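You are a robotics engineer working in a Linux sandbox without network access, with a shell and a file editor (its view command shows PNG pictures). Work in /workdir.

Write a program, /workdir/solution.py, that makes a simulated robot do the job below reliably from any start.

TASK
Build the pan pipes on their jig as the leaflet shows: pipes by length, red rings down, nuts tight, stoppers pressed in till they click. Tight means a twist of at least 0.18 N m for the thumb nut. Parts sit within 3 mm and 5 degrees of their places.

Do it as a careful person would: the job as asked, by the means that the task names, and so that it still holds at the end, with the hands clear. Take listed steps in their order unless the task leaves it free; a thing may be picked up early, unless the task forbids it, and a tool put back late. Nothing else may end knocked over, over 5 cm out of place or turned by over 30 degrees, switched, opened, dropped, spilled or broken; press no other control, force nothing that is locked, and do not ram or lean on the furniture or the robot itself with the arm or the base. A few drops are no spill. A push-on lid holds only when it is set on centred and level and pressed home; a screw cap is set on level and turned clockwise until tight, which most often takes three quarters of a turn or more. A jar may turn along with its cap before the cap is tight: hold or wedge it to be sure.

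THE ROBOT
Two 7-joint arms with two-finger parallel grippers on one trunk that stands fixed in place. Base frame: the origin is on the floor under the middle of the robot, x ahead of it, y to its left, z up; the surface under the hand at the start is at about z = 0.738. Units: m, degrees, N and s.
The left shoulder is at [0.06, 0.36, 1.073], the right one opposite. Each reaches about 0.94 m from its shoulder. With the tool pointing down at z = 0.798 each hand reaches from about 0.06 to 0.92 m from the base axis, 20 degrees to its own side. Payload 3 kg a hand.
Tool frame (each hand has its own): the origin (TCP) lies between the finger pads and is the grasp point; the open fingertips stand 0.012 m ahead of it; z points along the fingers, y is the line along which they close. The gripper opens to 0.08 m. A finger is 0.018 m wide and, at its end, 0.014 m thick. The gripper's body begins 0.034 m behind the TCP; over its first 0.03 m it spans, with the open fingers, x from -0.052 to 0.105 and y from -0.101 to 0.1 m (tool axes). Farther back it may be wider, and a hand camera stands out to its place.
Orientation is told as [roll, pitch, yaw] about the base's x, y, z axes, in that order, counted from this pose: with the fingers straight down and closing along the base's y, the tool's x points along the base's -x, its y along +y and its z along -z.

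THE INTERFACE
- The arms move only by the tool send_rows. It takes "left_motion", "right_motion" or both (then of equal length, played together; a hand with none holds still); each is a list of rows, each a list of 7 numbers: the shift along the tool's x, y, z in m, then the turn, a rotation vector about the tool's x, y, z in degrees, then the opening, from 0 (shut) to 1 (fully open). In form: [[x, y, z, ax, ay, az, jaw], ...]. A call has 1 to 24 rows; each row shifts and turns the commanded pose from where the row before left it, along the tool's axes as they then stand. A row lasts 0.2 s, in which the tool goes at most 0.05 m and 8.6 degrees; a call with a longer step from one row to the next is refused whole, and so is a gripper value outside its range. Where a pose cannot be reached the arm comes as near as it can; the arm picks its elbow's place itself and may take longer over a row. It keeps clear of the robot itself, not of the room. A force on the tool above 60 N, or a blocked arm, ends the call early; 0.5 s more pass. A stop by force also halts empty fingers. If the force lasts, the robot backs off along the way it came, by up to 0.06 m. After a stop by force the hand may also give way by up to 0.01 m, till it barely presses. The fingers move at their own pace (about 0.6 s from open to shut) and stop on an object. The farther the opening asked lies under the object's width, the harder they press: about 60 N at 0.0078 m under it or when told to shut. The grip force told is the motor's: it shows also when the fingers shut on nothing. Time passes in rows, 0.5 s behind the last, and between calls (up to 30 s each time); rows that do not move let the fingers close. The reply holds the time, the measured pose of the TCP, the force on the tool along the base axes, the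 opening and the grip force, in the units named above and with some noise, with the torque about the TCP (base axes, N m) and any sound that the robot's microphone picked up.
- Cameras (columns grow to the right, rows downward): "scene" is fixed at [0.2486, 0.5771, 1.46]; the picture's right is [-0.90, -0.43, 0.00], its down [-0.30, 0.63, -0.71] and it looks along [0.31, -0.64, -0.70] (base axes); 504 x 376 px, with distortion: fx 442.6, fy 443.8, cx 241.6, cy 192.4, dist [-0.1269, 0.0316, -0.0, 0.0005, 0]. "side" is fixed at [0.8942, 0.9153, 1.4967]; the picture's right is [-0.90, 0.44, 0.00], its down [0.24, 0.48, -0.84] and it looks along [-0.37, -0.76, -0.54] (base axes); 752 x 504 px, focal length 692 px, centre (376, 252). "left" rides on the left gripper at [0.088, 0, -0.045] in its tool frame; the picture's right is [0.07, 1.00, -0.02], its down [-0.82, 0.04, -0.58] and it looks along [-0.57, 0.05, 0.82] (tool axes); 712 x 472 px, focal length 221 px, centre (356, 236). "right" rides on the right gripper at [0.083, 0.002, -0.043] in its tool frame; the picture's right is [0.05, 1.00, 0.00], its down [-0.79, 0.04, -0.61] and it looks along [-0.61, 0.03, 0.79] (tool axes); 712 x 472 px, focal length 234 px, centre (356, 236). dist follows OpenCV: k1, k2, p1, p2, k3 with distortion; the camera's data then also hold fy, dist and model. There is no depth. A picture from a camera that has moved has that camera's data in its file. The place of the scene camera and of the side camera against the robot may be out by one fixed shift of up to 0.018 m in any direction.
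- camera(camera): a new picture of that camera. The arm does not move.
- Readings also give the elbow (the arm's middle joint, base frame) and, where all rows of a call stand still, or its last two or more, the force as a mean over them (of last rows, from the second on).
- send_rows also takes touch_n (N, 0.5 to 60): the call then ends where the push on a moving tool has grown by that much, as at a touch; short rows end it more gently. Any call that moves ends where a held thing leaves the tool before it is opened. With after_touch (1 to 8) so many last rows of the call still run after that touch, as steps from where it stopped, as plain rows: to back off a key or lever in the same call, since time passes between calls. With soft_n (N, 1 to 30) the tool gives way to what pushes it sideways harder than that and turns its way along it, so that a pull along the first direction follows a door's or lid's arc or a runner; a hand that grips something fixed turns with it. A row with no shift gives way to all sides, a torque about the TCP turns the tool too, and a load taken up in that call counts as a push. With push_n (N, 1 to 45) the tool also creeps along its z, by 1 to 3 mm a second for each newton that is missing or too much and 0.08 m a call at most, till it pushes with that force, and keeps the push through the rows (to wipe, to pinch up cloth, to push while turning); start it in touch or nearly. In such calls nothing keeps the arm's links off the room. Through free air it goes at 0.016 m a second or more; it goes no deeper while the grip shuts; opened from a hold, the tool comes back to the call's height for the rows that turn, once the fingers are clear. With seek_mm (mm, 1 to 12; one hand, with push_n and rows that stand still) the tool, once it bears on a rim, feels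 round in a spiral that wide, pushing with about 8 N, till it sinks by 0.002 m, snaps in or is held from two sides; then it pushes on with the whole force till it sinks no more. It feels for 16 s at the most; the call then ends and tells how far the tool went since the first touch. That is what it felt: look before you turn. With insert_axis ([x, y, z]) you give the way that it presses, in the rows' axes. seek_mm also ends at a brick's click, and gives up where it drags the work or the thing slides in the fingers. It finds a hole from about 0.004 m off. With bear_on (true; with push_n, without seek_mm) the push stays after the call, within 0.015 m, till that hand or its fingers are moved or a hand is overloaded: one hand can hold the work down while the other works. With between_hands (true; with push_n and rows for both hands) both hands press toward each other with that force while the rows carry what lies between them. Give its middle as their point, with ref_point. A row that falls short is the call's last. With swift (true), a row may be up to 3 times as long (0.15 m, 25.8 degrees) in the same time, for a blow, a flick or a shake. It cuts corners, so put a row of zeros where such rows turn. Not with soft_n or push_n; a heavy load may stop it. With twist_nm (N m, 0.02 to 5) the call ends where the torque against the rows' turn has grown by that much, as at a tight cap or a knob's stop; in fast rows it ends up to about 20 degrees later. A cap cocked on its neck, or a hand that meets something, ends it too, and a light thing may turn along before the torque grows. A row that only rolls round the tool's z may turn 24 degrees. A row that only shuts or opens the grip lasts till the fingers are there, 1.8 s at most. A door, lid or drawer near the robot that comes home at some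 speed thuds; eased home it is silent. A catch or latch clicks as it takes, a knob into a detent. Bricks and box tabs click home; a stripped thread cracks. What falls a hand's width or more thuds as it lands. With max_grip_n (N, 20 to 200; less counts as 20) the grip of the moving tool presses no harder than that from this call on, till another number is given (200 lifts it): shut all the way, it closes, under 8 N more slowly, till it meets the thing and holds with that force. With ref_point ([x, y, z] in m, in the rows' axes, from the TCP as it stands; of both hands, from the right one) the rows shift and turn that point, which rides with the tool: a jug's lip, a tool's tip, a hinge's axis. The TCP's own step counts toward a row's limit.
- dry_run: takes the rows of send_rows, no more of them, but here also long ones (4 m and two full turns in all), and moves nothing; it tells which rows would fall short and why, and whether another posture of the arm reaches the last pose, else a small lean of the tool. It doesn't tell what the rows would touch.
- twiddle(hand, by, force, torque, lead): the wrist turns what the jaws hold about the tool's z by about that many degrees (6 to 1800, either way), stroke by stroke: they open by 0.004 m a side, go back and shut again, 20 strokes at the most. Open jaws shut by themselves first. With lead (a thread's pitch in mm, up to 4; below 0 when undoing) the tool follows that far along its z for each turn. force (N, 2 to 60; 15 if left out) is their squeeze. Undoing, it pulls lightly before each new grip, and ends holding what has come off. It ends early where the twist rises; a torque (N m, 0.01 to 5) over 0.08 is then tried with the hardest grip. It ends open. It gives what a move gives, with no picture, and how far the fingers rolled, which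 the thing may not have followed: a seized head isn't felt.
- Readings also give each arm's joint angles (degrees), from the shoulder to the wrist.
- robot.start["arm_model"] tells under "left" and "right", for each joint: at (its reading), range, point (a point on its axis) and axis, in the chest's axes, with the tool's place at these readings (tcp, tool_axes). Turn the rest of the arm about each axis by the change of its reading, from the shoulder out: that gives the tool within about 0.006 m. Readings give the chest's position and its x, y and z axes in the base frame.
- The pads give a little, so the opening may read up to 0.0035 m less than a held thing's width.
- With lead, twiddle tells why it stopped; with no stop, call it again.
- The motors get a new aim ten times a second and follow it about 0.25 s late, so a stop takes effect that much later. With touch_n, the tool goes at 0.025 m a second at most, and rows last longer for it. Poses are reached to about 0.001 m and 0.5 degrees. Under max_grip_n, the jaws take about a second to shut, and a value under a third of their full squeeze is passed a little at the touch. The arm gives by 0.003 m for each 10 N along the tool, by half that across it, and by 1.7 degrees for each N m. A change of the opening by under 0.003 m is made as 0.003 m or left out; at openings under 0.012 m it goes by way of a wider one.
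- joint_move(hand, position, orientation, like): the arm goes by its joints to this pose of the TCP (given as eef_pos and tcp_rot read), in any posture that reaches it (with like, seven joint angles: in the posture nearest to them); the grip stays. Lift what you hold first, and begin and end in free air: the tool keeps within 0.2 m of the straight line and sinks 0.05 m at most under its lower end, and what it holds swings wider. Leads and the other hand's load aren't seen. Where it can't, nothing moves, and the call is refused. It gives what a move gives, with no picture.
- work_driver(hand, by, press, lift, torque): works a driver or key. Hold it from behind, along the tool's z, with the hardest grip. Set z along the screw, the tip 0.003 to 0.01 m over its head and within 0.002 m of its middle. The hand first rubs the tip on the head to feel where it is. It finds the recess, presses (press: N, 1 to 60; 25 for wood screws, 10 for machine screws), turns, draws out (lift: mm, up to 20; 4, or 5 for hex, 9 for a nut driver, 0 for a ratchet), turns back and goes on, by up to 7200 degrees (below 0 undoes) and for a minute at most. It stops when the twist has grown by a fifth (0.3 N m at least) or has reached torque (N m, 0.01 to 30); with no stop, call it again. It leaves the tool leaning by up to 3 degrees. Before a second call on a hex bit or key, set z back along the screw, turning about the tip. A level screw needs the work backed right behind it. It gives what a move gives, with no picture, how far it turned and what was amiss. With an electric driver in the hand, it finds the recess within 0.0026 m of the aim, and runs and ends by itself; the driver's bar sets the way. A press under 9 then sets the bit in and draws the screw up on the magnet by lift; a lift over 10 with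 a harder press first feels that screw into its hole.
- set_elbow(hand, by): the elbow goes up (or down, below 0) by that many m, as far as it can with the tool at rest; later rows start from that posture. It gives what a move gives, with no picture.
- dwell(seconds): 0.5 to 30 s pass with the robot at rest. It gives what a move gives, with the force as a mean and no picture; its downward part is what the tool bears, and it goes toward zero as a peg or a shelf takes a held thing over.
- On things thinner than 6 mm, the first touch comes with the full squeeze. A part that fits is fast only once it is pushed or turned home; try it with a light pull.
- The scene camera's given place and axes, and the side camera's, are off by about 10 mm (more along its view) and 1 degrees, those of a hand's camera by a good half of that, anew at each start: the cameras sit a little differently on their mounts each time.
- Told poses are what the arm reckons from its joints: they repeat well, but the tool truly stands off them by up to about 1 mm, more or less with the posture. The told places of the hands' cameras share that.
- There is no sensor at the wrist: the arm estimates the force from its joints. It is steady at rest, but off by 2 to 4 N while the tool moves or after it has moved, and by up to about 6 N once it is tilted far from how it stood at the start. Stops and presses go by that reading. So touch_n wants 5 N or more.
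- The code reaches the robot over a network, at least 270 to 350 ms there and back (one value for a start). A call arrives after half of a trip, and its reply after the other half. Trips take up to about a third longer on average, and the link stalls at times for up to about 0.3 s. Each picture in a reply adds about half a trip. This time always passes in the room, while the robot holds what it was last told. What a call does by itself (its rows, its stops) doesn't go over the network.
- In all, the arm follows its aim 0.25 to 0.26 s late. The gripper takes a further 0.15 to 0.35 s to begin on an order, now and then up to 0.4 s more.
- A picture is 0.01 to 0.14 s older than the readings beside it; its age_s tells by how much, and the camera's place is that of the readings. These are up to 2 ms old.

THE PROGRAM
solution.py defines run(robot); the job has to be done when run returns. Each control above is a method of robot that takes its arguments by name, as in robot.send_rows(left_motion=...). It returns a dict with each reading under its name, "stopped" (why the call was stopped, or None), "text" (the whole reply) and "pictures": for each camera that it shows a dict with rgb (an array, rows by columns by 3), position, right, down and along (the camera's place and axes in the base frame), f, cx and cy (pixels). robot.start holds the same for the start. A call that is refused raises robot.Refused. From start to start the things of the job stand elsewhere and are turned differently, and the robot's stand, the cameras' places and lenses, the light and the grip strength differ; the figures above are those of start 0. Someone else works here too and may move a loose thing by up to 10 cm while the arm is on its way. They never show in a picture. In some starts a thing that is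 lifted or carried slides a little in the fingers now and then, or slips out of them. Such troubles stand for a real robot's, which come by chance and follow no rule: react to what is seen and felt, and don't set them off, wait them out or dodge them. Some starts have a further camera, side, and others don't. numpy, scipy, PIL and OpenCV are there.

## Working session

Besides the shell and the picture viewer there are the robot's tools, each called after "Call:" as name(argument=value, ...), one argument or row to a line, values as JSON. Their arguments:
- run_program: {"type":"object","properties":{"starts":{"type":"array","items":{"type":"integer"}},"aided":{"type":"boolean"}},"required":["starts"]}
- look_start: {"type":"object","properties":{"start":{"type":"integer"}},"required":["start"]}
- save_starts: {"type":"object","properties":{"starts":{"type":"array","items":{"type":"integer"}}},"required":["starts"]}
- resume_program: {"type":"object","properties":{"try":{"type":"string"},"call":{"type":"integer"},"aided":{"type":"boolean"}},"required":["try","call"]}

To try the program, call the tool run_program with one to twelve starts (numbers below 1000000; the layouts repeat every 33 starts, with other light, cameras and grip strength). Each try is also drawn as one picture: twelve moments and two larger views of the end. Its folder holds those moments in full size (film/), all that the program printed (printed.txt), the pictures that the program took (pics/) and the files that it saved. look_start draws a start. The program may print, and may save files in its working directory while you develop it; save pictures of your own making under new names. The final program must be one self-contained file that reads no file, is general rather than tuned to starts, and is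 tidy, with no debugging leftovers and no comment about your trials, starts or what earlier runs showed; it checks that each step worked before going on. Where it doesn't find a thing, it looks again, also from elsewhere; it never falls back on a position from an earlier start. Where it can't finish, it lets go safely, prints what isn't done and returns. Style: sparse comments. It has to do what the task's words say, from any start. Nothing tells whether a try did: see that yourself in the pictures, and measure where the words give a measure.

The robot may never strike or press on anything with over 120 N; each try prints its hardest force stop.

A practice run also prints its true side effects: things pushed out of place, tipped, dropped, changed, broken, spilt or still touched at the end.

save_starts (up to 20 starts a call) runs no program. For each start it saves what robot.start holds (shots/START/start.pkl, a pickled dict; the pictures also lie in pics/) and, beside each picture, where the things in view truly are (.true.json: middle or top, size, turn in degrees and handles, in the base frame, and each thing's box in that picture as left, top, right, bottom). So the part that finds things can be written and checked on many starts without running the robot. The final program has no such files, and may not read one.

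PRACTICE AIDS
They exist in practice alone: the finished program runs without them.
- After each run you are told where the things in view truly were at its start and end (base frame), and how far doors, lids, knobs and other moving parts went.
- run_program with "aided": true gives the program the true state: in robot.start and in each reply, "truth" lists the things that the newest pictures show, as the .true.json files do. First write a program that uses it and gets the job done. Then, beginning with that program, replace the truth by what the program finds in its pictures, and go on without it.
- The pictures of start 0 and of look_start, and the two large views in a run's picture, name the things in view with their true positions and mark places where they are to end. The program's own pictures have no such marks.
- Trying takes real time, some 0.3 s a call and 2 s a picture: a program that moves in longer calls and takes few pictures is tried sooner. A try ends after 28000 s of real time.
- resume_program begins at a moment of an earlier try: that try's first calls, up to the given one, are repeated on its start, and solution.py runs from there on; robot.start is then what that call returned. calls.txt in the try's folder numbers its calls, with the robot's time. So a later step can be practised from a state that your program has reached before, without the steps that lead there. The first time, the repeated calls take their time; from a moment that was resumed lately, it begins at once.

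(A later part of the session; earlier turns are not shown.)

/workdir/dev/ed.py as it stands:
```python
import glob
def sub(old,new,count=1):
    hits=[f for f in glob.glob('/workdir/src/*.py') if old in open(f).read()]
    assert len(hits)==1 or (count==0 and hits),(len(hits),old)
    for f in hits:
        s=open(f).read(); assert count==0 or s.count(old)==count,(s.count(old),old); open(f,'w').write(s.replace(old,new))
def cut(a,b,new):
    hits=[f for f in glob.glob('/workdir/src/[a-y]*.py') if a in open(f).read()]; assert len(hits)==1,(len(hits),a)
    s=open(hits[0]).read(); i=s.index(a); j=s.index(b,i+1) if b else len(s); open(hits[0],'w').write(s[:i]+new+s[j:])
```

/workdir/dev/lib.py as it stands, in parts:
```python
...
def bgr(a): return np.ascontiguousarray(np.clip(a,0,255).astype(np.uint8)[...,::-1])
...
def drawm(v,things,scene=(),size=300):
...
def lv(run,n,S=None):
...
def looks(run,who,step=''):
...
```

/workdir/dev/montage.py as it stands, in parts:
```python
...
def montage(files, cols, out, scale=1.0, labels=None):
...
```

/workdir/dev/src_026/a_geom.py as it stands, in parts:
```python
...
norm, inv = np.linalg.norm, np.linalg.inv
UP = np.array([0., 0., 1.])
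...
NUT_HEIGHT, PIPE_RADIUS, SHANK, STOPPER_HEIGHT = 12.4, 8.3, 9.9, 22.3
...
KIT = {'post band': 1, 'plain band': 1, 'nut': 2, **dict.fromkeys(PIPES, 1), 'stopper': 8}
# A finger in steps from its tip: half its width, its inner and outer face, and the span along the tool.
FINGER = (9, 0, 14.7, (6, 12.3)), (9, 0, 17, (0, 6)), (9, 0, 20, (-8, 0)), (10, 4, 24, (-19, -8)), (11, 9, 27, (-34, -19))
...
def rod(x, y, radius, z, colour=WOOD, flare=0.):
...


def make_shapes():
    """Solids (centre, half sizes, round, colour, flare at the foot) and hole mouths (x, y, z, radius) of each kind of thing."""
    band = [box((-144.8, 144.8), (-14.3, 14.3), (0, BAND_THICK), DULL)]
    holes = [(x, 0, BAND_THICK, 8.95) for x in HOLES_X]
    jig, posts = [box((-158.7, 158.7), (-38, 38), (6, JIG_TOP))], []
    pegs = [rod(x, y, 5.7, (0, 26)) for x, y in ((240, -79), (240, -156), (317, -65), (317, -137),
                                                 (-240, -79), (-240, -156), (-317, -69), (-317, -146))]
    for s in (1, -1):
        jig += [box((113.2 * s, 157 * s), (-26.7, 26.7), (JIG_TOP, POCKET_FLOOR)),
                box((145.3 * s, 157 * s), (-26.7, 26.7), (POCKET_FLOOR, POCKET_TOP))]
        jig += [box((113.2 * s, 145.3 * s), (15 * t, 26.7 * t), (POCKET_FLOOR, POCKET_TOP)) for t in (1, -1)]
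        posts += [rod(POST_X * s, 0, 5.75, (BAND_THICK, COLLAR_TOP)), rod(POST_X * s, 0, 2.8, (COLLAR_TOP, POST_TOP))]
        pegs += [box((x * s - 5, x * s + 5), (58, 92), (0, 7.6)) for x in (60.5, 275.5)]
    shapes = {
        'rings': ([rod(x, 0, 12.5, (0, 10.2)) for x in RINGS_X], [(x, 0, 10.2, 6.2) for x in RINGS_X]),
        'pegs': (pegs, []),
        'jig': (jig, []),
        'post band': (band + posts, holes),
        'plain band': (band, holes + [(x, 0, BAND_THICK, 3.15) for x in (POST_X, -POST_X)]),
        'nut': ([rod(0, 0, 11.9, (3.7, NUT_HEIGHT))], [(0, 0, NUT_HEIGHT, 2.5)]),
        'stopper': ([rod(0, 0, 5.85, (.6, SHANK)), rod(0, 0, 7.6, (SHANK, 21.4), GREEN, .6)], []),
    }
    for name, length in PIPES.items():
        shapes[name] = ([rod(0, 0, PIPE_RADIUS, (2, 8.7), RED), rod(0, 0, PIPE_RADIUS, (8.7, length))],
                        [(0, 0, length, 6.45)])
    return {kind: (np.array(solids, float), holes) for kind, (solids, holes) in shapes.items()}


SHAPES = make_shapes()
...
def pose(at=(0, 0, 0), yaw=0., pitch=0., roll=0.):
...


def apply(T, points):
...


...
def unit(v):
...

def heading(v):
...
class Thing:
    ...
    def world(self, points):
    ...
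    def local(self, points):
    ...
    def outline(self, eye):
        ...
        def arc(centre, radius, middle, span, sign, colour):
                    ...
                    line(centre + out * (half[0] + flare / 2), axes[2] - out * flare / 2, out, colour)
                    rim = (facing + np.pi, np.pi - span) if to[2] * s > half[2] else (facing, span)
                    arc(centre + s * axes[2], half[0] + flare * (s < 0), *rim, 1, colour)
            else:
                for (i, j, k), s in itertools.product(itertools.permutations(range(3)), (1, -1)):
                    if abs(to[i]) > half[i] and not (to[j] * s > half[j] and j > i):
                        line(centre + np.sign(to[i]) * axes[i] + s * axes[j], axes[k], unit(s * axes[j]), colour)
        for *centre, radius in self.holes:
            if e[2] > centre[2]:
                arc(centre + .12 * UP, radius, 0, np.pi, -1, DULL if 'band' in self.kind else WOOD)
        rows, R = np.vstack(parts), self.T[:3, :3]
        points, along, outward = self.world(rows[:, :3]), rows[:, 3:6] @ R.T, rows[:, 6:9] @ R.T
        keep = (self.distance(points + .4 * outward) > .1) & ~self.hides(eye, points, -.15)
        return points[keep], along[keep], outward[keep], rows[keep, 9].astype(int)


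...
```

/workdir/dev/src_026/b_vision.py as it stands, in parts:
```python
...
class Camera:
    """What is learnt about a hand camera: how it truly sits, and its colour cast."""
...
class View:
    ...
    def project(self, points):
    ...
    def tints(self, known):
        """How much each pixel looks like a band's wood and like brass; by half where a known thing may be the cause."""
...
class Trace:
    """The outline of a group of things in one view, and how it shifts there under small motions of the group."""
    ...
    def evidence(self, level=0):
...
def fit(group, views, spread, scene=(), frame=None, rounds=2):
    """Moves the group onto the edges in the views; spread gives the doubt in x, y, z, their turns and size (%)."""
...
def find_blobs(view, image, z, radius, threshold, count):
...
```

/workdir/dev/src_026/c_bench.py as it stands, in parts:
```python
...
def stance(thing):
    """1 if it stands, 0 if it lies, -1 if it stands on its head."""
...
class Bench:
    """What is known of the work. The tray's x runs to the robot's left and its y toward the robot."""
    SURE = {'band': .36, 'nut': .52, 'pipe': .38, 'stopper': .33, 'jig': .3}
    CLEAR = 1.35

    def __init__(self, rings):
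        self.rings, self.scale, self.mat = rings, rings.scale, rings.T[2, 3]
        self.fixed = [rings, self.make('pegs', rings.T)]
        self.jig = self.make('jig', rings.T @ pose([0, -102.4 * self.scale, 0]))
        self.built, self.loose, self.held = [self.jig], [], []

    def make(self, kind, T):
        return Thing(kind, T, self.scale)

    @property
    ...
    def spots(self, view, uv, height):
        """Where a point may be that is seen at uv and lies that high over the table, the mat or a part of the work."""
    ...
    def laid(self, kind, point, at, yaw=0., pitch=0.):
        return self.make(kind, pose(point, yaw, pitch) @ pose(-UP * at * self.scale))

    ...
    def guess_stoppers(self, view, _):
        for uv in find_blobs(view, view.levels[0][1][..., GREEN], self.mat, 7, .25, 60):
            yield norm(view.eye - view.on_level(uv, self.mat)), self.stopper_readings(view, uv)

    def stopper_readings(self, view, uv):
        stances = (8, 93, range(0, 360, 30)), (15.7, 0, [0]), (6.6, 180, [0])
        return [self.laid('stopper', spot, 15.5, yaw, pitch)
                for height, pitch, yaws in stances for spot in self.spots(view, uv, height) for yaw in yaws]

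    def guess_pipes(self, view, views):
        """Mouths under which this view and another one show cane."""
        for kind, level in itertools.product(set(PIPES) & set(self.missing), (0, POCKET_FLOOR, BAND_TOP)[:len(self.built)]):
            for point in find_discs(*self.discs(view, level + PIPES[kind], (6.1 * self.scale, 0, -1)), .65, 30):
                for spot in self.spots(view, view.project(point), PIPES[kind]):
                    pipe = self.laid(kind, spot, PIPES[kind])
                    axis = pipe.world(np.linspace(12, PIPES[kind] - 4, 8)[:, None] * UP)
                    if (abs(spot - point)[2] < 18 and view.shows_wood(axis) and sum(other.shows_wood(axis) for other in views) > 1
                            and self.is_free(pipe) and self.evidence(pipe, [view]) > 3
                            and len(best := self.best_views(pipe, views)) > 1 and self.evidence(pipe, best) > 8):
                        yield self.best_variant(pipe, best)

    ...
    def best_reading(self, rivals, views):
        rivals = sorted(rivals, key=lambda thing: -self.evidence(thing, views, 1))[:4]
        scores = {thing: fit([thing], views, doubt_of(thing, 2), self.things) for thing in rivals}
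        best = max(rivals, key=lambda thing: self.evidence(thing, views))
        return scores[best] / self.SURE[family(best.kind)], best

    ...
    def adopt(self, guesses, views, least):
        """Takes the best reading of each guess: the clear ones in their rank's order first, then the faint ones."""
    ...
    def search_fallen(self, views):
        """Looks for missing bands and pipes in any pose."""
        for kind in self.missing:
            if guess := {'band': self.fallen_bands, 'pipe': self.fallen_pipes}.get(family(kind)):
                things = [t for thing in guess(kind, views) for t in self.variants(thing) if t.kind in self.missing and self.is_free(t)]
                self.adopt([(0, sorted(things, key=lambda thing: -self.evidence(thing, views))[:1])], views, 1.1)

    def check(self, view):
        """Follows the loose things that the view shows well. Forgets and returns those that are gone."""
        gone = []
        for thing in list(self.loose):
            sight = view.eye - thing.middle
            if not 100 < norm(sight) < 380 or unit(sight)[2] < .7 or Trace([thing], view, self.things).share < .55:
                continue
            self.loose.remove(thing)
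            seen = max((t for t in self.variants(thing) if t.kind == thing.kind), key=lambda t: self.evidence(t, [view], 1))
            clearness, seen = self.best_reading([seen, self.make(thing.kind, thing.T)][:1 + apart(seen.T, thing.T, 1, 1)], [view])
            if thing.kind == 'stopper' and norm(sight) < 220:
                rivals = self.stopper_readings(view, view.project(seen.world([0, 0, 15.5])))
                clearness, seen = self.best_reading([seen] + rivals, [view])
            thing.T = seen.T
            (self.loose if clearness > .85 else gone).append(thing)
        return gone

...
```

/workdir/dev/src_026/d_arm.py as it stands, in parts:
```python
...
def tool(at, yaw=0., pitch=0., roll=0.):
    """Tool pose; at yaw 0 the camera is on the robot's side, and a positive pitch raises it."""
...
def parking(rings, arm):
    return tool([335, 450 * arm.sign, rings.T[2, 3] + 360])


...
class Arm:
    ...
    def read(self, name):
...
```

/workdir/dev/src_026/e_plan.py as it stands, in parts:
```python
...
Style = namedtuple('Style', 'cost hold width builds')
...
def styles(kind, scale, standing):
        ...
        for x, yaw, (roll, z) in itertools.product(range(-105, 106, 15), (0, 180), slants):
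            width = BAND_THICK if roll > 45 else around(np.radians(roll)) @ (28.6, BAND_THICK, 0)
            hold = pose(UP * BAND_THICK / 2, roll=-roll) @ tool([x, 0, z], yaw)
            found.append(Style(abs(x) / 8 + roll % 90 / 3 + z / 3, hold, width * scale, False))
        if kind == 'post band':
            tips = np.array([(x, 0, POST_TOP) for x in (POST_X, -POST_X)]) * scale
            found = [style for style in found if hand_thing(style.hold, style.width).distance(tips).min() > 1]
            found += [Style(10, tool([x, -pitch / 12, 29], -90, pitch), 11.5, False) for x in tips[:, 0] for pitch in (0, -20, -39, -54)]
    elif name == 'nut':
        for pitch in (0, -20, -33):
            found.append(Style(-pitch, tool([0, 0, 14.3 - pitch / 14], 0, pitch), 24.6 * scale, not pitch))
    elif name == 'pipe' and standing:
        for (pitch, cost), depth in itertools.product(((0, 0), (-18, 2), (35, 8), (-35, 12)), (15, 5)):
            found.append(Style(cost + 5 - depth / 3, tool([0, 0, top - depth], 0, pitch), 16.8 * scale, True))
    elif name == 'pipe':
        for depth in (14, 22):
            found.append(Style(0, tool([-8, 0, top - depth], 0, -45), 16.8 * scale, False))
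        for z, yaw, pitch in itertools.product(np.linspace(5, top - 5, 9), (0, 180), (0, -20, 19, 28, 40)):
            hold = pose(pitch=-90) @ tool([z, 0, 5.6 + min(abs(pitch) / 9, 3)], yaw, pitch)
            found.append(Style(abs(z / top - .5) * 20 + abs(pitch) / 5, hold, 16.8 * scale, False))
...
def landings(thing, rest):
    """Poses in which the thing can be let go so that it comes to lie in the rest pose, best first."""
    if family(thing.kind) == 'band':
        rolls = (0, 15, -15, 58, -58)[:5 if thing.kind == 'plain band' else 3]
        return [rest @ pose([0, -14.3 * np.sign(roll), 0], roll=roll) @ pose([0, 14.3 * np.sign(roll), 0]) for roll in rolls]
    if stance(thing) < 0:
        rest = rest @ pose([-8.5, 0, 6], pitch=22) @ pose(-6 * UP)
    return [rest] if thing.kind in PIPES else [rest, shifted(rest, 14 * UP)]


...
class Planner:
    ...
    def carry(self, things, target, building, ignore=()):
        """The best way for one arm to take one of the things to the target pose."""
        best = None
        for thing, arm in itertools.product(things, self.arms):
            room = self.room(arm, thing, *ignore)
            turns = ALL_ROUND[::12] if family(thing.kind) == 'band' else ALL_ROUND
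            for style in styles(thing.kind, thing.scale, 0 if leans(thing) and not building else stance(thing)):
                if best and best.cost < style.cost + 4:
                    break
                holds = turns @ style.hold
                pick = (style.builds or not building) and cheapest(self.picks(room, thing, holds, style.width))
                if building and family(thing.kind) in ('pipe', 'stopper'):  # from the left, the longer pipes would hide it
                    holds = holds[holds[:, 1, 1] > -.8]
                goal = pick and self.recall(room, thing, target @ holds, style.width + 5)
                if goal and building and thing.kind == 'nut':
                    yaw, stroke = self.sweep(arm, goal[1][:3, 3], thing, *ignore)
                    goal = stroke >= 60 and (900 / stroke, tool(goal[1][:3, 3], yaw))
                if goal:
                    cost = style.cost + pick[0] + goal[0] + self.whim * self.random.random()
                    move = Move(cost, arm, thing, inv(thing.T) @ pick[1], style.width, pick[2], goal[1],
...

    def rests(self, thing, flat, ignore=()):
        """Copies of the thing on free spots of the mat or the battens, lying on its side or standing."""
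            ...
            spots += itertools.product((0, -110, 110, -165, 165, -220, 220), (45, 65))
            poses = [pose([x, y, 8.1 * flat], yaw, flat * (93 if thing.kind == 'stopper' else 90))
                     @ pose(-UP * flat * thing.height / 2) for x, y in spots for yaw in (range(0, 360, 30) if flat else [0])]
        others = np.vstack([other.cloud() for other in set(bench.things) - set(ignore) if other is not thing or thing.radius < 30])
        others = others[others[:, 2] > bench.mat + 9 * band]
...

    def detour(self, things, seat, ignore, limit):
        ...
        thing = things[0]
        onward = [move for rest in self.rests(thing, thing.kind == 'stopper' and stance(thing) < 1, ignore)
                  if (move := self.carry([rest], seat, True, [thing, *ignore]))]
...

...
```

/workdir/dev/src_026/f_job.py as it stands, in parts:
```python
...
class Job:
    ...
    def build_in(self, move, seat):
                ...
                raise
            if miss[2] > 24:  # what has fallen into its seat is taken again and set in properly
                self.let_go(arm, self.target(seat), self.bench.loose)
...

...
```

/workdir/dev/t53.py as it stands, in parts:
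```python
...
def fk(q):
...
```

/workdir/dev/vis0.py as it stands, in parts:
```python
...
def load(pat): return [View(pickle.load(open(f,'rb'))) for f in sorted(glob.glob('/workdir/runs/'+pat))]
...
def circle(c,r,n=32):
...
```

```bash
cd /workdir/dev; cat > t54.py <<'E'
exec(open('t53.py').read().split('rows=[]')[0])
for q in ([-98,29,130,130,-24,71,44],[-81,30,107,129,5,84,43],[-84,28,111,127,7,86,42]):
    P,A=fk(q); print(np.round(P[3]),np.round(P[4]),np.round(P[6]))
for st in (18,0,3,1,9,13):
    S=pickle.load(open(f'/workdir/shots/{st}/start.pkl','rb')); print(st,{k:np.round(p['position'],2).tolist() for k,p in S['pictures'].items() if k in('scene','side')})
E
OMP_NUM_THREADS=1 python3 t54.py; grep -h -B3 "blocked" ../runs/014_start0/log.txt ../runs/014_start3/log.txt | grep -E "SWING|blocked|arm was" | grep -v TROUBLE | tr -s ' ' | cut -c1-130 | head -12
```

```text
[ 108. -475. 1375.] [ 411. -230. 1323.] [ 475. -170. 1216.]
[ 159. -483. 1359.] [ 463. -255. 1256.] [ 463. -175. 1144.]
[ 149. -474. 1366.] [ 460. -249. 1280.] [ 463. -169. 1167.]
18 {'scene': [0.76, 0.79, 1.34], 'side': [0.43, 0.4, 1.67]}
0 {'scene': [0.25, 0.58, 1.46], 'side': [0.89, 0.92, 1.5]}
3 {'scene': [0.92, 0.25, 1.51], 'side': [0.18, 0.95, 2.04]}
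1 {'scene': [0.19, 0.57, 1.35], 'side': [1.06, -0.28, 1.52]}
9 {'scene': [0.02, 0.86, 1.53], 'side': [0.07, -0.56, 1.35]}
13 {'scene': [0.83, -0.59, 1.59], 'side': [0.39, 0.01, 1.7]}
 820.7 #395 . r 21 [ 550.6 -238.2 980.7] [119.4, -18.2, -0.3] F [-0.2, 0.7, 2.2] Tz 0.02 gap 28.5 0.0 row 14 (right hand): the arm
 828.2 #399 . r 11 [ 543.2 -254.2 1012.3] [124.1, -17.6, -0.1] F [0.4, -0.5, 0.0] Tz 0.15 gap 28.5 0.0 row 3 (right hand): the arm
 835.5 #403 . r 12 [ 540.4 -272.1 1042.6] [126.4, -17.5, -0.2] F [-0.7, 0.6, 1.1] Tz 0.08 gap 28.5 0.0 row 3 (right hand): the arm
 971.8 #470 . r 24 [ 467.6 -249.7 1108.8] [41.8, 0.4, 0.1] F [-1.0, 0.4, 1.3] Tz 0.09 gap 22.7 0.0 row 19 (right hand): the arm wa
 977.5 #473 . r 13 [ 462.7 -250.9 1107.5] [41.1, 0.8, -0.3] F [-0.1, -0.2, 1.1] Tz 0.14 gap 22.7 0.1 row 2 (right hand): the arm w
 983.7 #476 . r 14 [ 456.9 -258.2 1108.1] [39.7, 0.9, -0.4] F [-1.1, -0.1, 1.6] Tz 0.06 gap 22.7 0.1 row 4 (right hand): the arm w
 989.5 #479 . r 12 [ 449. -268.5 1107.6] [37.2, 1.2, -0.6] F [0.1, 0.4, 0.7] Tz 0.07 gap 22.7 0.1 row 2 (right hand): the arm was 
 995.3 #482 . r 12 [ 441.3 -280.9 1106.5] [34.8, 1.3, -0.7] F [0.4, 0.3, 1.8] Tz 0.11 gap 22.7 0.1 row 2 (right hand): the arm was
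1001.5 #485 . r 13 [ 432.5 -294.1 1108.1] [31.9, 1.2, -0.8] F [0.1, 0.1, 1.6] Tz 0.16 gap 22.7 0.0 row 4 (right hand): the arm was
1006.9 #488 . r 11 [ 426.8 -303.4 1106.2] [30.1, 1.5, -1.2] F [-0.4, -0.1, 0.8] Tz 0.05 gap 22.7 0.1 row 2 (right hand): the arm w
1605.0 #705 . r 24 [ 425.3 -268.6 1112.8] [-15.9, -5.2, -0.1] F [1.1, -1.4, 0.5] Tz 0.09 gap 32.0 0.1 row 22 (right hand): the arm
1634.7 #708 . r 11 [ 419.1 -279.1 1113.2] [-14.7, -5.1, -0.3] F [0.4, 0.4, 1.2] Tz 0.29 gap 32.0 0.0 row 2 (right hand): the arm w
```

```bash
cd /workdir/dev; cat > t55.py <<'E'
from lib import *
ims=[]
seen={}
for r in sorted(glob.glob('/workdir/runs/0[12]*/v020.pkl')):
    st=int(r.split('start')[1].split('/')[0]); 
    try: seen[st]=pickle.load(open(r,'rb'))['state']['rings']
    except Exception: pass
for st,(T,s) in sorted(seen.items()):
    print(st,T[:2,3].round(),round(heading(T[:3,0])),'shoulder x in tray',apply(inv(T),[60,-360,0])[0].round(),'park',apply(inv(T),[335,-450,0])[0].round(),'L',apply(inv(T),[335,450,0])[0].round(),end=' | ' if st%2==0 else '\n')
for st in (18,0,3,13):
    S=pickle.load(open(f'/workdir/shots/{st}/start.pkl','rb')); P=S['pictures']['side']; v=View(P,Camera(),None); T,s=seen[st]
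    im=bgr(P['rgb']*1.4)
    for x,c in((-600,(0,0,255)),(-700,(0,255,0)),(-800,(255,0,0))):
        for z in (0,T[2,3]-10):
            p=apply(T,[(x,y,0) for y in range(-400,900,25)]); p[:,2]=z
            for u in v.project(p): cv2.circle(im,(int(u[0]),int(u[1])),1+(z>0),c,-1)
    ims.append(cv2.resize(im,(640,430)))
montage(ims,2,'m.png')
E
OMP_NUM_THREADS=1 python3 t55.py
```

```text
0 [504. -12.] 83 shoulder x in tray -400.0 park -456.0 L 437.0 | 1 [627.  12.] 95 shoulder x in tray -323.0 park -436.0 L 461.0
2 [503. -56.] 83 shoulder x in tray -353.0 park -411.0 L 483.0 | 3 [511. -90.] 83 shoulder x in tray -320.0 park -378.0 L 516.0
4 [608.  55.] 104 shoulder x in tray -270.0 park -424.0 L 449.0 | 5 [561.  18.] 86 shoulder x in tray -412.0 park -482.0 L 415.0
6 [631. -92.] 90 shoulder x in tray -273.0 park -360.0 L 540.0 | 7 [488.  -6.] 90 shoulder x in tray -356.0 park -444.0 L 456.0
8 [ 500. -123.] 85 shoulder x in tray -275.0 park -340.0 L 556.0 | 9 [546. -23.] 86 shoulder x in tray -368.0 park -440.0 L 458.0
10 [ 432. -208.] 76 shoulder x in tray -239.0 park -258.0 L 614.0 | 11 [572. -73.] 96 shoulder x in tray -227.0 park -348.0 L 547.0
13 [ 610. -194.] 82 shoulder x in tray -239.0 park -291.0 L 601.0
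14 [591. -26.] 85 shoulder x in tray -378.0 park -445.0 L 452.0 | 15 [641.  47.] 98 shoulder x in tray -326.0 park -452.0 L 440.0
16 [ 598. -164.] 82 shoulder x in tray -268.0 park -319.0 L 572.0 | 17 [509.  22.] 91 shoulder x in tray -373.0 park -469.0 L 431.0
18 [582. 123.] 97 shoulder x in tray -419.0 park -540.0 L 354.0 | 19 [ 556. -155.] 81 shoulder x in tray -282.0 park -327.0 L 562.0
```

View /workdir/dev/m.png

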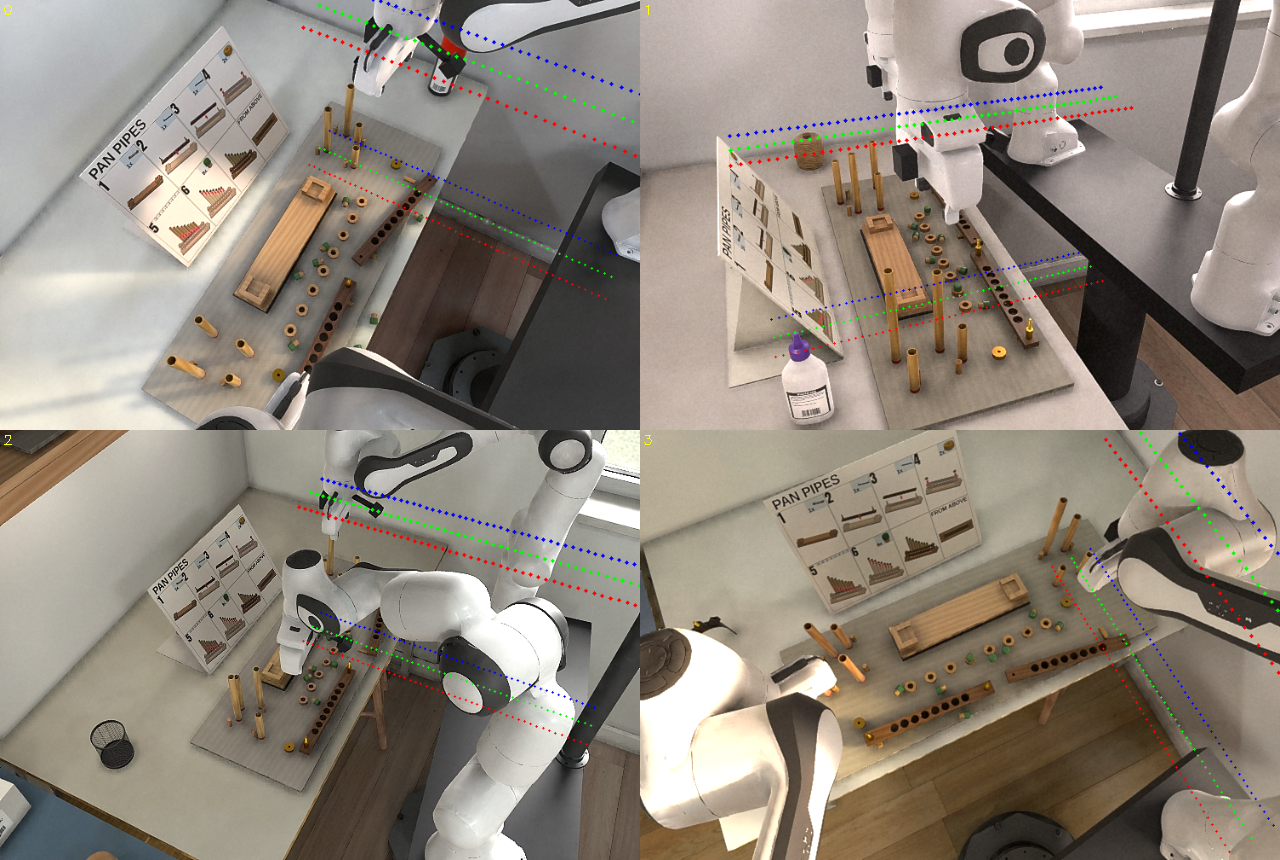

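```bash
cd /workdir/dev; cat > e50.py <<'E'
from ed import *
sub("""'nut': ([rod(0, 0, 11.9, (3.7, NUT_HEIGHT))], [(0, 0, NUT_HEIGHT, 2.5)]),""",
    """'nut': ([rod(0, 0, 11.9, (3.7, NUT_HEIGHT)), rod(0, 0, 5.4, (0, 3.7))], [(0, 0, z, 2.5) for z in (NUT_HEIGHT, 0)]),""")
sub("""            if e[2] > centre[2]:
                arc(centre + .12 * UP, radius,""","""            outward = UP if centre[2] else -UP
            if (e - centre) @ outward > 0:
                arc(centre + .12 * outward, radius,""")
sub("""    CLEAR = 1.35
""","""    CLEAR = 1.35
    # For a small thing: where its bulk is along its axis, and the bulk's height and the axis' tilt in each stance.
    STANCES = {'stopper': (15.5, (8, 93), (15.7, 0), (6.6, 180)), 'nut': (8, (11.9, 90), (8, 0), (4.4, 180))}
""")
sub("self.stopper_readings(view, uv)\n","self.readings('stopper', view, uv)\n")
cut("    def stopper_readings","    def guess_pipes","""    def readings(self, kind, view, uv):
        bulk, *stances = self.STANCES[kind]
        return [self.laid(kind, spot, bulk, yaw, tilt) for height, tilt in stances
                for spot in self.spots(view, uv, height) for yaw in range(0, 360, 30 if tilt % 180 else 360)]

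""")
sub("""            if thing.kind == 'stopper' and norm(sight) < 220:
                rivals = self.stopper_readings(view, view.project(seen.world([0, 0, 15.5])))""",
"""            if thing.kind in self.STANCES and norm(sight) < 220:
                rivals = self.readings(thing.kind, view, view.project(seen.world(UP * self.STANCES[thing.kind][0])))""")
sub("return self.make(kind, pose(point, yaw, pitch) @ pose(-UP * at * self.scale))",
    "return self.make(kind, pose(point, yaw + heading(self.rings.T[:3, 0]), pitch) @ pose(-UP * at * self.scale))")
E
python3 e50.py; sed -n 50,90p lib.py; cat > t56.py <<'E'
# nut stance regression over recorded close views
from lib import *
import re
out=[]
for run in sorted(r.split('/')[-1] for a in sys.argv[1:] for r in glob.glob('/workdir/runs/'+a)):
    for l in open(f'/workdir/runs/{run}/log.txt'):
        w=l.split()
        if len(w)>4 and w[2]=='look' and w[-1]=='observe':
            n=int(w[3][1:]); v,b=lv(run,n)
            if run=='026_start13' and n>60: break
            for t in [t for t in b.loose if t.kind=='nut']:
                s=v.eye-t.middle
                if not 100<norm(s)<220 or unit(s)[2]<.7 or Trace([t],v,b.things).share<.55: continue
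                b.loose.remove(t); c0,seen=b.best_reading([b.make('nut',t.T)],[v]); R=b.readings('nut',v,v.project(seen.world(UP*8)))
                ev={}
                for k in (1,-1,0):
                    r=[b.make('nut',x.T) for x in [seen]+R if stance(x)==k]
                    if r: c,x=b.best_reading(r,[v]); ev[k]=(round(c,2),round(b.evidence(x,[v]),1))
                c,x=b.best_reading([seen]+R,[v]); b.loose.append(t)
                out.append((ev[1][1]-max(ev.get(k,(0,-9))[1] for k in(0,-1)),run,n,round(norm(s)),stance(x),ev))
out.sort(key=lambda r:r[0])
for o in out[:16]: print('%.1f'%o[0],*o[1:5],{k:tuple(map(float,x)) for k,x in o[5].items()})
print(len(out),np.percentile([o[0] for o in out],[20,50]),'clear',np.percentile([o[5][1][0] for o in out if o[4]==1],[0,5,50]))
E
OMP_NUM_THREADS=1 python3 t56.py '01[89]*' '026*'
```

```text
    k=float(np.clip(size/(np.ptp(uv,axis=0).max()+10),.3,10)); m=int(5*k)
    lo=np.maximum(uv.min(0).astype(int)-5,0); hi=uv.max(0).astype(int)+6
    im=cv2.resize(bgr(v.rgb*v.camera.gain*1.2)[lo[1]:hi[1],lo[0]:hi[0]],None,fx=k,fy=k,interpolation=cv2.INTER_CUBIC)
    for u,s in zip((uv-lo+.5)*k-.5,sc): cv2.circle(im,tuple(int(round(x)) for x in u),1,(255,255,0) if s>.5 else (0,255,255) if s>.25 else (255,0,255),-1)
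    return cv2.rotate(im,cv2.ROTATE_180)
def mkbench(S):
    b=Bench(Thing('rings',*S['rings'])); b.built,b.loose,b.held=([b.make(*x) for x in S[k]] for k in('built','loose','held')); b.jig=b.built[0]; return b
def lv(run,n,S=None):
    P=pickle.load(open(f'/workdir/runs/{run}/v{n:03d}.pkl','rb')); P['pic']['rgb']=cv2.imdecode(P['pic']['rgb'],1)
    S=S or P['state'] or pickle.load(open(sorted(glob.glob(f'/workdir/runs/{run}/s*.pkl'))[1],'rb'))[1]
    c=Camera(); c.mount,c.gain=S['cams'][P['side']]; v=View(P['pic'],c,hand_thing(P['T'],P['gap'])); v.side=P['side']; v.truth=P['truth']; v.tool=P['T']; v.gap=P['gap']
    return v,mkbench(S)
def full(v,things=(),scene=(),k=1): return draw(v,list(things),scene,k=k,crop=False)
import re
def looks(run,who,step=''):
    out=[];cur=''
    for l in open(f'/workdir/runs/{run}/log.txt'):
        if ' STEP ' in l: cur=l
        m=re.search(r'look v(\d+) \w+ '+who,l)
        if m and step in cur: out.append(int(m[1]))
    return out
def truths(v): return v.truth['things'] if isinstance(v.truth,dict) else v.truth
def crop(v,p,things=(),scene=(),r=45,k=3):
    c=v.project(np.array(p)[None])[0].astype(int)
    im=cv2.copyMakeBorder(cv2.rotate(full(v,things,scene,k=k),cv2.ROTATE_180),*[r*k]*4,cv2.BORDER_CONSTANT)
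    return cv2.rotate(im[c[1]*k:(c[1]+2*r)*k,c[0]*k:(c[0]+2*r)*k],cv2.ROTATE_180)
-7.2 026_start13 51 122 -1 {1: (0.78, 6.8), -1: (1.0, 14.0), 0: (0.66, 4.1)}
-6.5 026_start13 60 123 -1 {1: (0.81, 7.5), -1: (1.0, 14.0), 0: (0.59, 3.0)}
-6.4 026_start13 57 122 -1 {1: (0.83, 7.8), -1: (1.01, 14.2), 0: (0.61, 3.3)}
-6.3 026_start13 54 122 -1 {1: (0.83, 7.9), -1: (1.01, 14.2), 0: (0.63, 3.7)}
-0.8 018_start10 50 178 0 {1: (0.02, -8.4), -1: (0.02, -10.3), 0: (0.03, -7.6)}
0.3 019_start8 29 218 1 {1: (0.7, 3.9), -1: (0.65, 3.6), 0: (0.75, 3.0)}
0.3 026_start13 56 196 1 {1: (1.25, 14.9), -1: (1.11, 14.6), 0: (0.94, 8.5)}
0.4 026_start18 101 215 1 {1: (1.44, 14.4), -1: (1.25, 14.0), 0: (0.84, 7.0)}
0.9 026_start13 53 195 1 {1: (1.28, 15.5), -1: (1.11, 14.6), 0: (0.93, 8.7)}
1.6 026_start13 59 197 1 {1: (1.29, 15.6), -1: (1.08, 14.0), 0: (0.94, 8.4)}
1.8 026_start13 50 195 1 {1: (1.31, 16.1), -1: (1.1, 14.3), 0: (0.94, 8.7)}
1.9 026_start16 29 191 1 {1: (1.26, 13.7), -1: (1.04, 11.8), 0: (0.66, 4.1)}
2.4 019_start8 31 216 1 {1: (0.71, 4.1), -1: (0.47, 0.3), 0: (0.63, 1.7)}
2.6 026_start16 30 104 1 {1: (0.97, 9.8), -1: (0.77, 7.2), 0: (0.56, 2.4)}
3.0 018_start3 23 178 1 {1: (1.28, 12.2), -1: (1.02, 9.2), 0: (0.81, 6.5)}
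3.4 018_start17 47 209 1 {1: (1.44, 17.3), -1: (1.12, 13.9), 0: (0.96, 10.0)}
94 [5.06 8.5 ] clear [0.7  1.03 1.44]
```

```bash
cd /workdir/dev; cat > t57.py <<'E'
from lib import *
ims=[]
for a in sys.argv[1:]:
    run,n=a.split(':'); v,b=lv(run,int(n)); t=min((t for t in b.loose if t.kind=='nut'),key=lambda t:norm(t.middle-v.eye)); b.loose.remove(t)
    c,x=b.best_reading([t]+b.readings('nut',v,v.project(t.world(UP*8))),[v]); ims.append(drawm(v,[x],b.things,300))
    y=b.make('nut',x.T); s=fit([y],[v],(1,1,1,0,0,0,4),b.things,rounds=3); print(a,stance(x),round(c,2),round(s/.52,2),b.scale,y.scale,(y.middle-x.middle))
montage(ims,4,'m.png')
E
OMP_NUM_THREADS=1 python3 t57.py 026_start13:51 026_start16:30 026_start18:101 019_start8:29
```

```text
026_start13:51 1 0.78 0.92 1.0383991370839065 1.021152138854854 [ 0.07  0.03 -0.33]
026_start16:30 1 0.97 1.07 1.0042584030039308 1.0342649489540878 [-0.18 -0.41  0.33]
026_start18:101 1 1.44 1.45 0.986257051159405 0.9553404246634176 [ 0.13 -0.   -0.21]
019_start8:29 1 0.69 1.12 1.0380861128959322 1.082656627841516 [-0.18 -0.69  0.25]
```

View /workdir/dev/m.png

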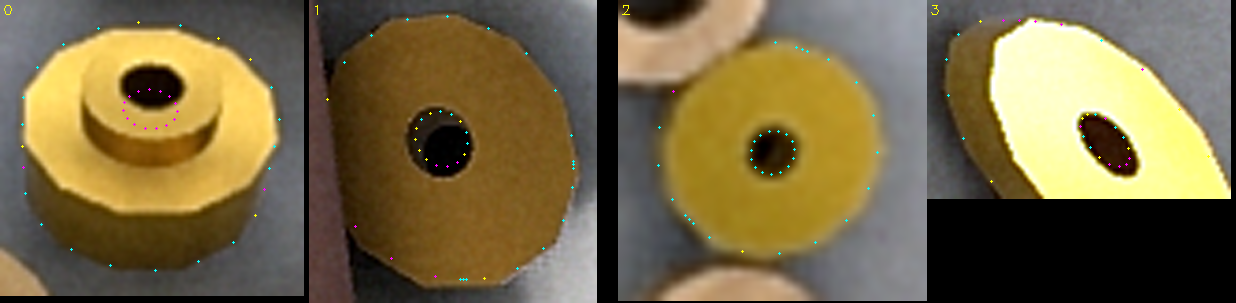

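```bash
cd /workdir/dev; cat > e51.py <<'E'
from ed import *
sub("rod(0, 0, 5.4, (0, 3.7))","rod(0, 0, 6.4, (0, 3.7))")
sub("""        rivals = sorted(rivals, key=lambda thing: -self.evidence(thing, views, 1))[:4]
""","""        rivals = sorted(rivals, key=lambda thing: self.evidence(thing, views, 1))
        rivals = {*rivals[-4:], *{stance(thing): thing for thing in rivals}.values()}
""")
E
python3 e51.py; cat > t58.py <<'E'
from lib import *
D=[]
for run in sorted(r.split('/')[-1] for a in ('01[89]*','026*') for r in glob.glob('/workdir/runs/'+a)):
    for n in looks(run,'observe','nut'):
        if run=='026_start13' and n>54: break
        v,b=lv(run,n)
        for t in [t for t in b.loose if t.kind=='nut']:
            s=v.eye-t.middle
            if 100<norm(s)<300 and unit(s)[2]>.7 and Trace([t],v,b.things).share>.55: D.append((run,n,norm(s),v,b,t))
for hr,dr in ((2.5,11.9),(2.7,11.9),(2.9,11.9),(2.7,12.1),(2.7,11.7)):
    SHAPES['nut']=(np.array([rod(0, 0, dr, (3.7, NUT_HEIGHT)), rod(0, 0, 6.4, (0, 3.7))],float), [(0, 0, z, hr) for z in (NUT_HEIGHT, 0)])
    C=[]
    for run,n,d,v,b,t in D:
        up=run=='026_start13' and n>49 and b.rings.local(t.middle)[0]<160 and b.rings.local(t.middle)[0]>140
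        x=b.make('nut',t.T@pose(UP*12.4*b.scale,pitch=180) if up else t.T); C.append((d,up,fit([x],[v],(2,2,0,0,0,0),set(b.things)-{t})/.52))
    C=np.array(C); print(hr,dr,'near',np.percentile(C[(C[:,0]<150)&(C[:,1]==0),2],[0,10,50]),'far',np.percentile(C[(C[:,0]>150)&(C[:,1]==0),2],[10,50]),'upside',C[C[:,1]==1,2])
E
OMP_NUM_THREADS=1 python3 t58.py
```

```text
2.5 11.9 near [1.19 1.25 1.44] far [1.32 1.48] upside [1.11 1.07 1.14 1.03]
2.7 11.9 near [1.34 1.42 1.55] far [1.36 1.52] upside [1.12 1.16 1.14 1.13]
2.9 11.9 near [1.39 1.39 1.59] far [1.31 1.46] upside [1.07 1.17 1.09 1.14]
2.7 12.1 near [1.38 1.43 1.57] far [1.36 1.51] upside [1.22 1.25 1.23 1.22]
2.7 11.7 near [1.31 1.35 1.47] far [1.3  1.51] upside [1.01 1.07 1.03 1.03]
```

```bash
cd /workdir/dev; cat > e52.py <<'E'
from ed import *
sub("rod(0, 0, 11.9, (3.7, NUT_HEIGHT)), rod(0, 0, 6.4, (0, 3.7))], [(0, 0, z, 2.5)","rod(0, 0, 12, (3.7, NUT_HEIGHT)), rod(0, 0, 6.4, (0, 3.7))], [(0, 0, z, 2.7)")
sub("""    # For a small thing: where its bulk is along its axis, and the bulk's height and the axis' tilt in each stance.
    STANCES = {'stopper': (15.5, (8, 93), (15.7, 0), (6.6, 180)), 'nut': (8, (11.9, 90), (8, 0), (4.4, 180))}
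""","")
sub("# A finger in steps","""# For a small thing: where its bulk is along its axis, and the bulk's height and the axis' tilt in each stance.
STANCES = {'stopper': (15.5, (8, 93), (15.7, 0), (6.6, 180)), 'nut': (8, (12, 90), (8, 0), (4.4, 180))}
# A finger in steps""")
sub("self.STANCES","STANCES",0)
sub("""    elif name == 'nut':
        for pitch in (0, -20, -33):
            found.append(Style(-pitch, tool([0, 0, 14.3 - pitch / 14], 0, pitch), 24.6 * scale, not pitch))
""","""    elif name == 'nut' and standing > 0:
        for pitch in (0, -20, -33):
            found.append(Style(-pitch, tool([0, 0, 14.3 - pitch / 14], 0, pitch), 24.6 * scale, not pitch))
    elif name == 'nut':
        hold = pose(UP * top, pitch=180) @ tool([3, 0, 16], 0, -28) if standing else tool([-4.5, 0, 15.7], 0, -45)
        found.append(Style(0, hold, 24.6 * scale, not standing))
""")
sub("""    if stance(thing) < 0:
        rest = rest @ pose([-8.5, 0, 6], pitch=22) @ pose(-6 * UP)
""","""    if stance(thing) < 0:
        lift, tilt = (4, 10) if thing.kind == 'nut' else (8.5, 22)
        rest = rest @ pose([-lift, 0, 6], pitch=tilt) @ pose(-6 * UP)
""")
sub("""                if goal and building and thing.kind == 'nut':
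""","""                if goal and building and thing.kind == 'nut' and stance(thing):
""")
sub("""            poses = [pose([x, y, 8.1 * flat], yaw, flat * (93 if thing.kind == 'stopper' else 90))
                     @ pose(-UP * flat * thing.height / 2) for x, y in spots for yaw in (range(0, 360, 30) if flat else [0])]
""","""            z, tilt = STANCES[thing.kind][1] if thing.kind in STANCES else (8, 90)
            poses = [pose([x, y, z + .1], yaw, tilt) @ pose(-UP * thing.height / 2) if flat else pose([x, y, 0])
                     for x, y in spots for yaw in range(0, 360, 30 if flat else 360)]
""")
sub("self.rests(thing, thing.kind == 'stopper' and stance(thing) < 1, ignore)","self.rests(thing, thing.kind in STANCES and stance(thing) < 1, ignore)")
sub("""            if miss[2] > 24:  # what has fallen into its seat is taken again and set in properly""",
    """            if miss[2] > 24 and seat.kind != 'nut':  # it is set in anew; a nut would catch on its thread""")
sub("return tool([335, 450 * arm.sign, rings.T[2, 3] + 360])","return tool([335, max(450 * arm.sign, rings.T[1, 3] - 510), rings.T[2, 3] + 360])")
sub('''        """Looks for missing bands and pipes in any pose."""
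''','''        """Looks for missing bands, pipes and nuts in any pose."""
        for view in views if 'nut' in self.missing else ():
            blobs = find_blobs(view, view.tints(self.things)[..., 1], self.mat, 8, .55, 4)
            self.adopt([(0, self.readings('nut', view, uv)) for uv in blobs], views, 1.1)
''')
E
python3 e52.py; OMP_NUM_THREADS=1 python3 t56.py '01[89]*' '026*' | tail -13; cat t47.py
```

```text
-0.6 026_start13 56 196 -1 {1: (1.28, 15.8), -1: (1.18, 16.4), 0: (0.98, 10.2)}
-0.4 026_start13 53 195 -1 {1: (1.31, 16.3), -1: (1.19, 16.7), 0: (0.97, 9.8)}
-0.1 018_start10 50 178 0 {1: (0.02, -8.6), -1: (0.02, -10.5), 0: (0.02, -8.5)}
0.5 026_start13 50 195 1 {1: (1.34, 16.9), -1: (1.18, 16.4), 0: (0.94, 9.4)}
0.8 026_start13 59 197 1 {1: (1.32, 16.5), -1: (1.15, 15.7), 0: (0.98, 10.0)}
1.5 026_start18 101 215 1 {1: (1.44, 15.2), -1: (1.22, 13.7), 0: (0.81, 6.5)}
2.5 026_start16 29 191 1 {1: (1.38, 15.8), -1: (1.1, 13.3), 0: (0.69, 4.9)}
2.8 019_start8 29 218 1 {1: (0.98, 8.5), -1: (0.75, 5.7), 0: (0.64, 2.2)}
2.9 019_start8 31 216 1 {1: (0.86, 6.6), -1: (0.65, 3.7), 0: (0.62, 2.0)}
3.4 018_start17 47 209 1 {1: (1.44, 17.6), -1: (1.13, 14.2), 0: (0.95, 10.0)}
4.7 018_start2 35 190 1 {1: (1.53, 19.1), -1: (1.14, 14.4), 0: (0.85, 8.0)}
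4.9 026_start16 30 104 1 {1: (1.14, 13.0), -1: (0.8, 8.1), 0: (0.66, 4.6)}
94 [5.9 9.4] clear [0.86 1.21 1.49]
# dry play from the state at a recorded call: RUN:call:seatname
from t43 import *
S2={s.name:s for s in BAND_SEATS+NUT_SEATS+PIPE_SEATS}
def state(run,c):
    n=None; found=[]
    for l in open(f'/workdir/runs/{run}/log.txt'):
        m=re.search(r'#(\d+)\s+look v(\d+)',l)
        if m and int(m[1])<=c: n=int(m[2])
    return n
if __name__=='__main__':
  for a in sys.argv[1:]:
    run,k,name=a.split(':'); f=f'/tmp/b_{run}_{k}.pkl'; G=surveys(run)[int(k)]; b=lv(run,G[0])[1]
    if not os.path.exists(f):
        V=[lv(run,n)[0] for n in G]
        for i in range(len(V)): b.search(V[:i+1],True)
        b.search_fallen(V[:4]); b.search_fallen(V); b.search(V); pickle.dump([(t.kind,t.T) for t in b.loose],open(f,'wb'))
    b.loose=[b.make(*x) for x in pickle.load(open(f,'rb'))]; s=S2[name]; print(a,b.missing,b.rings.T[:3,3])
    play(b,s.kind,pose(b.jig.world([s.x,0,s.z]),heading(b.jig.T[:3,0])),b.built[1:2] if s.kind=='nut' else ())
```

```bash
cd /workdir/dev; cat t43.py; cat t48.py; cat fake.py
```

```text
# dry play of the recovery after a recorded survey: RUN:survey:kind
from t41 import *
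import t8, t41
t41.VERB=0
def play(b,kind,seat,ign=()):
    A=[Arm(t8.R,'right'),Arm(t8.R,'left')]; P=Planner(b,A)
    for a in A: a.aim=parking(b.rings,a)
    for n in range(6):
        t0=time.time(); m=P.plan(kind,seat,*ign)
        if not m: print('  NONE %.0fs'%(time.time()-t0)); return
        loc=lambda T:(b.rings.local(T[:3,3]).round().tolist(),angles(T).round().tolist())
        print('  %.0fs'%(time.time()-t0),m.arm.side,m.thing.kind,'c%.0f'%m.cost,loc(m.thing.T@m.hold),'w%.0f'%m.width,'->',loc(m.goal),'build' if m.rest is None else '')
        if m.rest is None: return
        m.thing.T=m.rest
SEATS={s.kind:s for s in BAND_SEATS+NUT_SEATS+PIPE_SEATS}
if __name__=='__main__':
  for a in sys.argv[1:]:
    run,k,kind=a.split(':'); f=f'/tmp/b_{run}_{k}.pkl'; G=surveys(run)[int(k)]; b=lv(run,G[0])[1]
    if not os.path.exists(f):
        V=[lv(run,n)[0] for n in G]; b.search_fallen(V[:4]); print(" after 4:",b.missing); b.search_fallen(V); b.search(V); pickle.dump([(t.kind,t.T) for t in b.loose],open(f,'wb'))
    b.loose=[b.make(*x) for x in pickle.load(open(f,'rb'))]; s=SEATS[kind]; print(a)
    play(b,kind,pose(b.jig.world([s.x,0,s.z]),heading(b.jig.T[:3,0])))
# planner coverage on synthetic band falls: kind seed n
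from t43 import *
from scipy.optimize import minimize
def hmap(b,skip):
    H=np.zeros((1000,500))-10; H[100:900,50:365]=0
    for t in b.things:
        if t is skip: continue
        P=b.rings.local(t.cloud())*b.scale
        for dx in(-2,-1,0,1,2):
          for dy in (-2,-1,0,1,2): 
            if t.kind=="jig" or abs(dx)+abs(dy)<3: np.maximum.at(H,((P[:,0]+500+dx).astype(int).clip(0,999),(P[:,1]+250+dy).astype(int).clip(0,499)),P[:,2])
    return cv2.erode(cv2.dilate(H,np.ones((3,3))),np.ones((5,5)))
def settle(b,t,H,x,y,yaw,roll,com):
    P=surface_points(t.kind)*b.scale-com
    def h(q):
        Q=apply(pose([x,y,0],yaw,q[0],q[1]),P); return (H[(Q[:,0]+500).astype(int).clip(0,999),(Q[:,1]+250).astype(int).clip(0,499)]-Q[:,2]).max()
    q=np.array([0,roll]); 
    for s in (8,4,2,1,.5):
        for _ in range(30):
            c=min((q+np.array([a*s/6,c*s]) for a in(0,-1,1) for c in(0,-1,1)),key=h)
            if (c==q).all(): break
            q=c
    return b.rings.T@pose([x,y,h(q)],yaw,*q)@pose(-com)
def quiet(b,kind,seat):
    A=[Arm(t8.R,'right'),Arm(t8.R,'left')]; P=Planner(b,A); o=[]
    for a in A: a.aim=parking(b.rings,a)
    for n in range(6):
        m=P.plan(kind,seat)
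        if not m: return o+['NONE']
        o.append('%s c%.0f w%.0f'%(m.thing.kind[:3],m.cost,m.width))
        if m.rest is None: return o
        m.thing.T=m.rest
    return o+['LOOP']
def case(kind,seed):
    r=np.random.default_rng(seed); st=r.choice(STARTS); T,s,L=t8.bench(st); b=Bench(Thing('rings',T,s)); b.loose=[b.make(*x) for x in L]
    seat=lambda S:pose(b.jig.world([S.x,0,S.z]),heading(b.jig.T[:3,0]))
    if kind=='plain band':
        p=next(t for t in b.loose if t.kind=='post band'); b.loose.remove(p); p.T=seat(BAND_SEATS[0]); b.built.append(p)
    t=next(t for t in b.loose if t.kind==kind); f=r.uniform(.1,1); x0=b.rings.local(t.middle)[0]
    t.T=settle(b,t,hmap(b,t),x0*(1-f)*r.uniform(0,1)+r.normal()*35,75-190*f,r.normal()*4,r.normal()*45,np.array([0,0,9 if kind=='post band' else 5.85]))
    if t.T[2,2]<0 and kind=='plain band': t.T=t.T@pose(UP*BAND_THICK*s,roll=180)
    return st,b,t,seat(SEATS[kind])
if __name__=='__main__':
  kind=sys.argv[1]; N=0
  for seed in eval(sys.argv[2]):
    st,b,t,seat=case(kind,seed); d=(b.rings.local(t.world(6*UP)).round(),Rotation.from_matrix((inv(b.rings.T)@t.T)[:3,:3]).as_euler('ZYX',degrees=True).round()); t0=time.time()
    o=quiet(b,kind,seat)
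    if len(o)>3 or o[-1] in('NONE','LOOP') or len(sys.argv)>3: print(seed,st,*d,o,'%.0fs'%(time.time()-t0),flush=True)
from lib import *
class R: pass
def mkarms(Ts):
    r=R(); r.start={}
    for s,T in Ts.items(): r.start.update({s+'_eef_pos':T[:3,3]/1000,s+'_tcp_rot':angles(T)[::-1],s+'_finger_gap':.03})
    return [Arm(r,s) for s in Ts]
if __name__=='__main__':
  v,B=lv('011_start14',57)
  A=mkarms({'right':tool([400,-400,1100]),'left':tool([400,400,1100])}); P=Planner(B,A)
  for a in A: a.aim=parking(B.rings,a); print(a.aim[:3,3],a.posture(a.aim)[0])
  for sp in [(x, -90, 0) for x in (-330, -210, -70, 70, 210, 330)] + [(x, 70, 0) for x in (-280, -100, 100, 280)]:
    g=eye_over(B.rings.world(sp),350); print(sp,g[:3,3].round(),[(a.posture(a.within_reach(g))[0].round(),round(next(P.room(a).gaps([a.within_reach(g)],80,P.room(a).points)))) for a in A])
```

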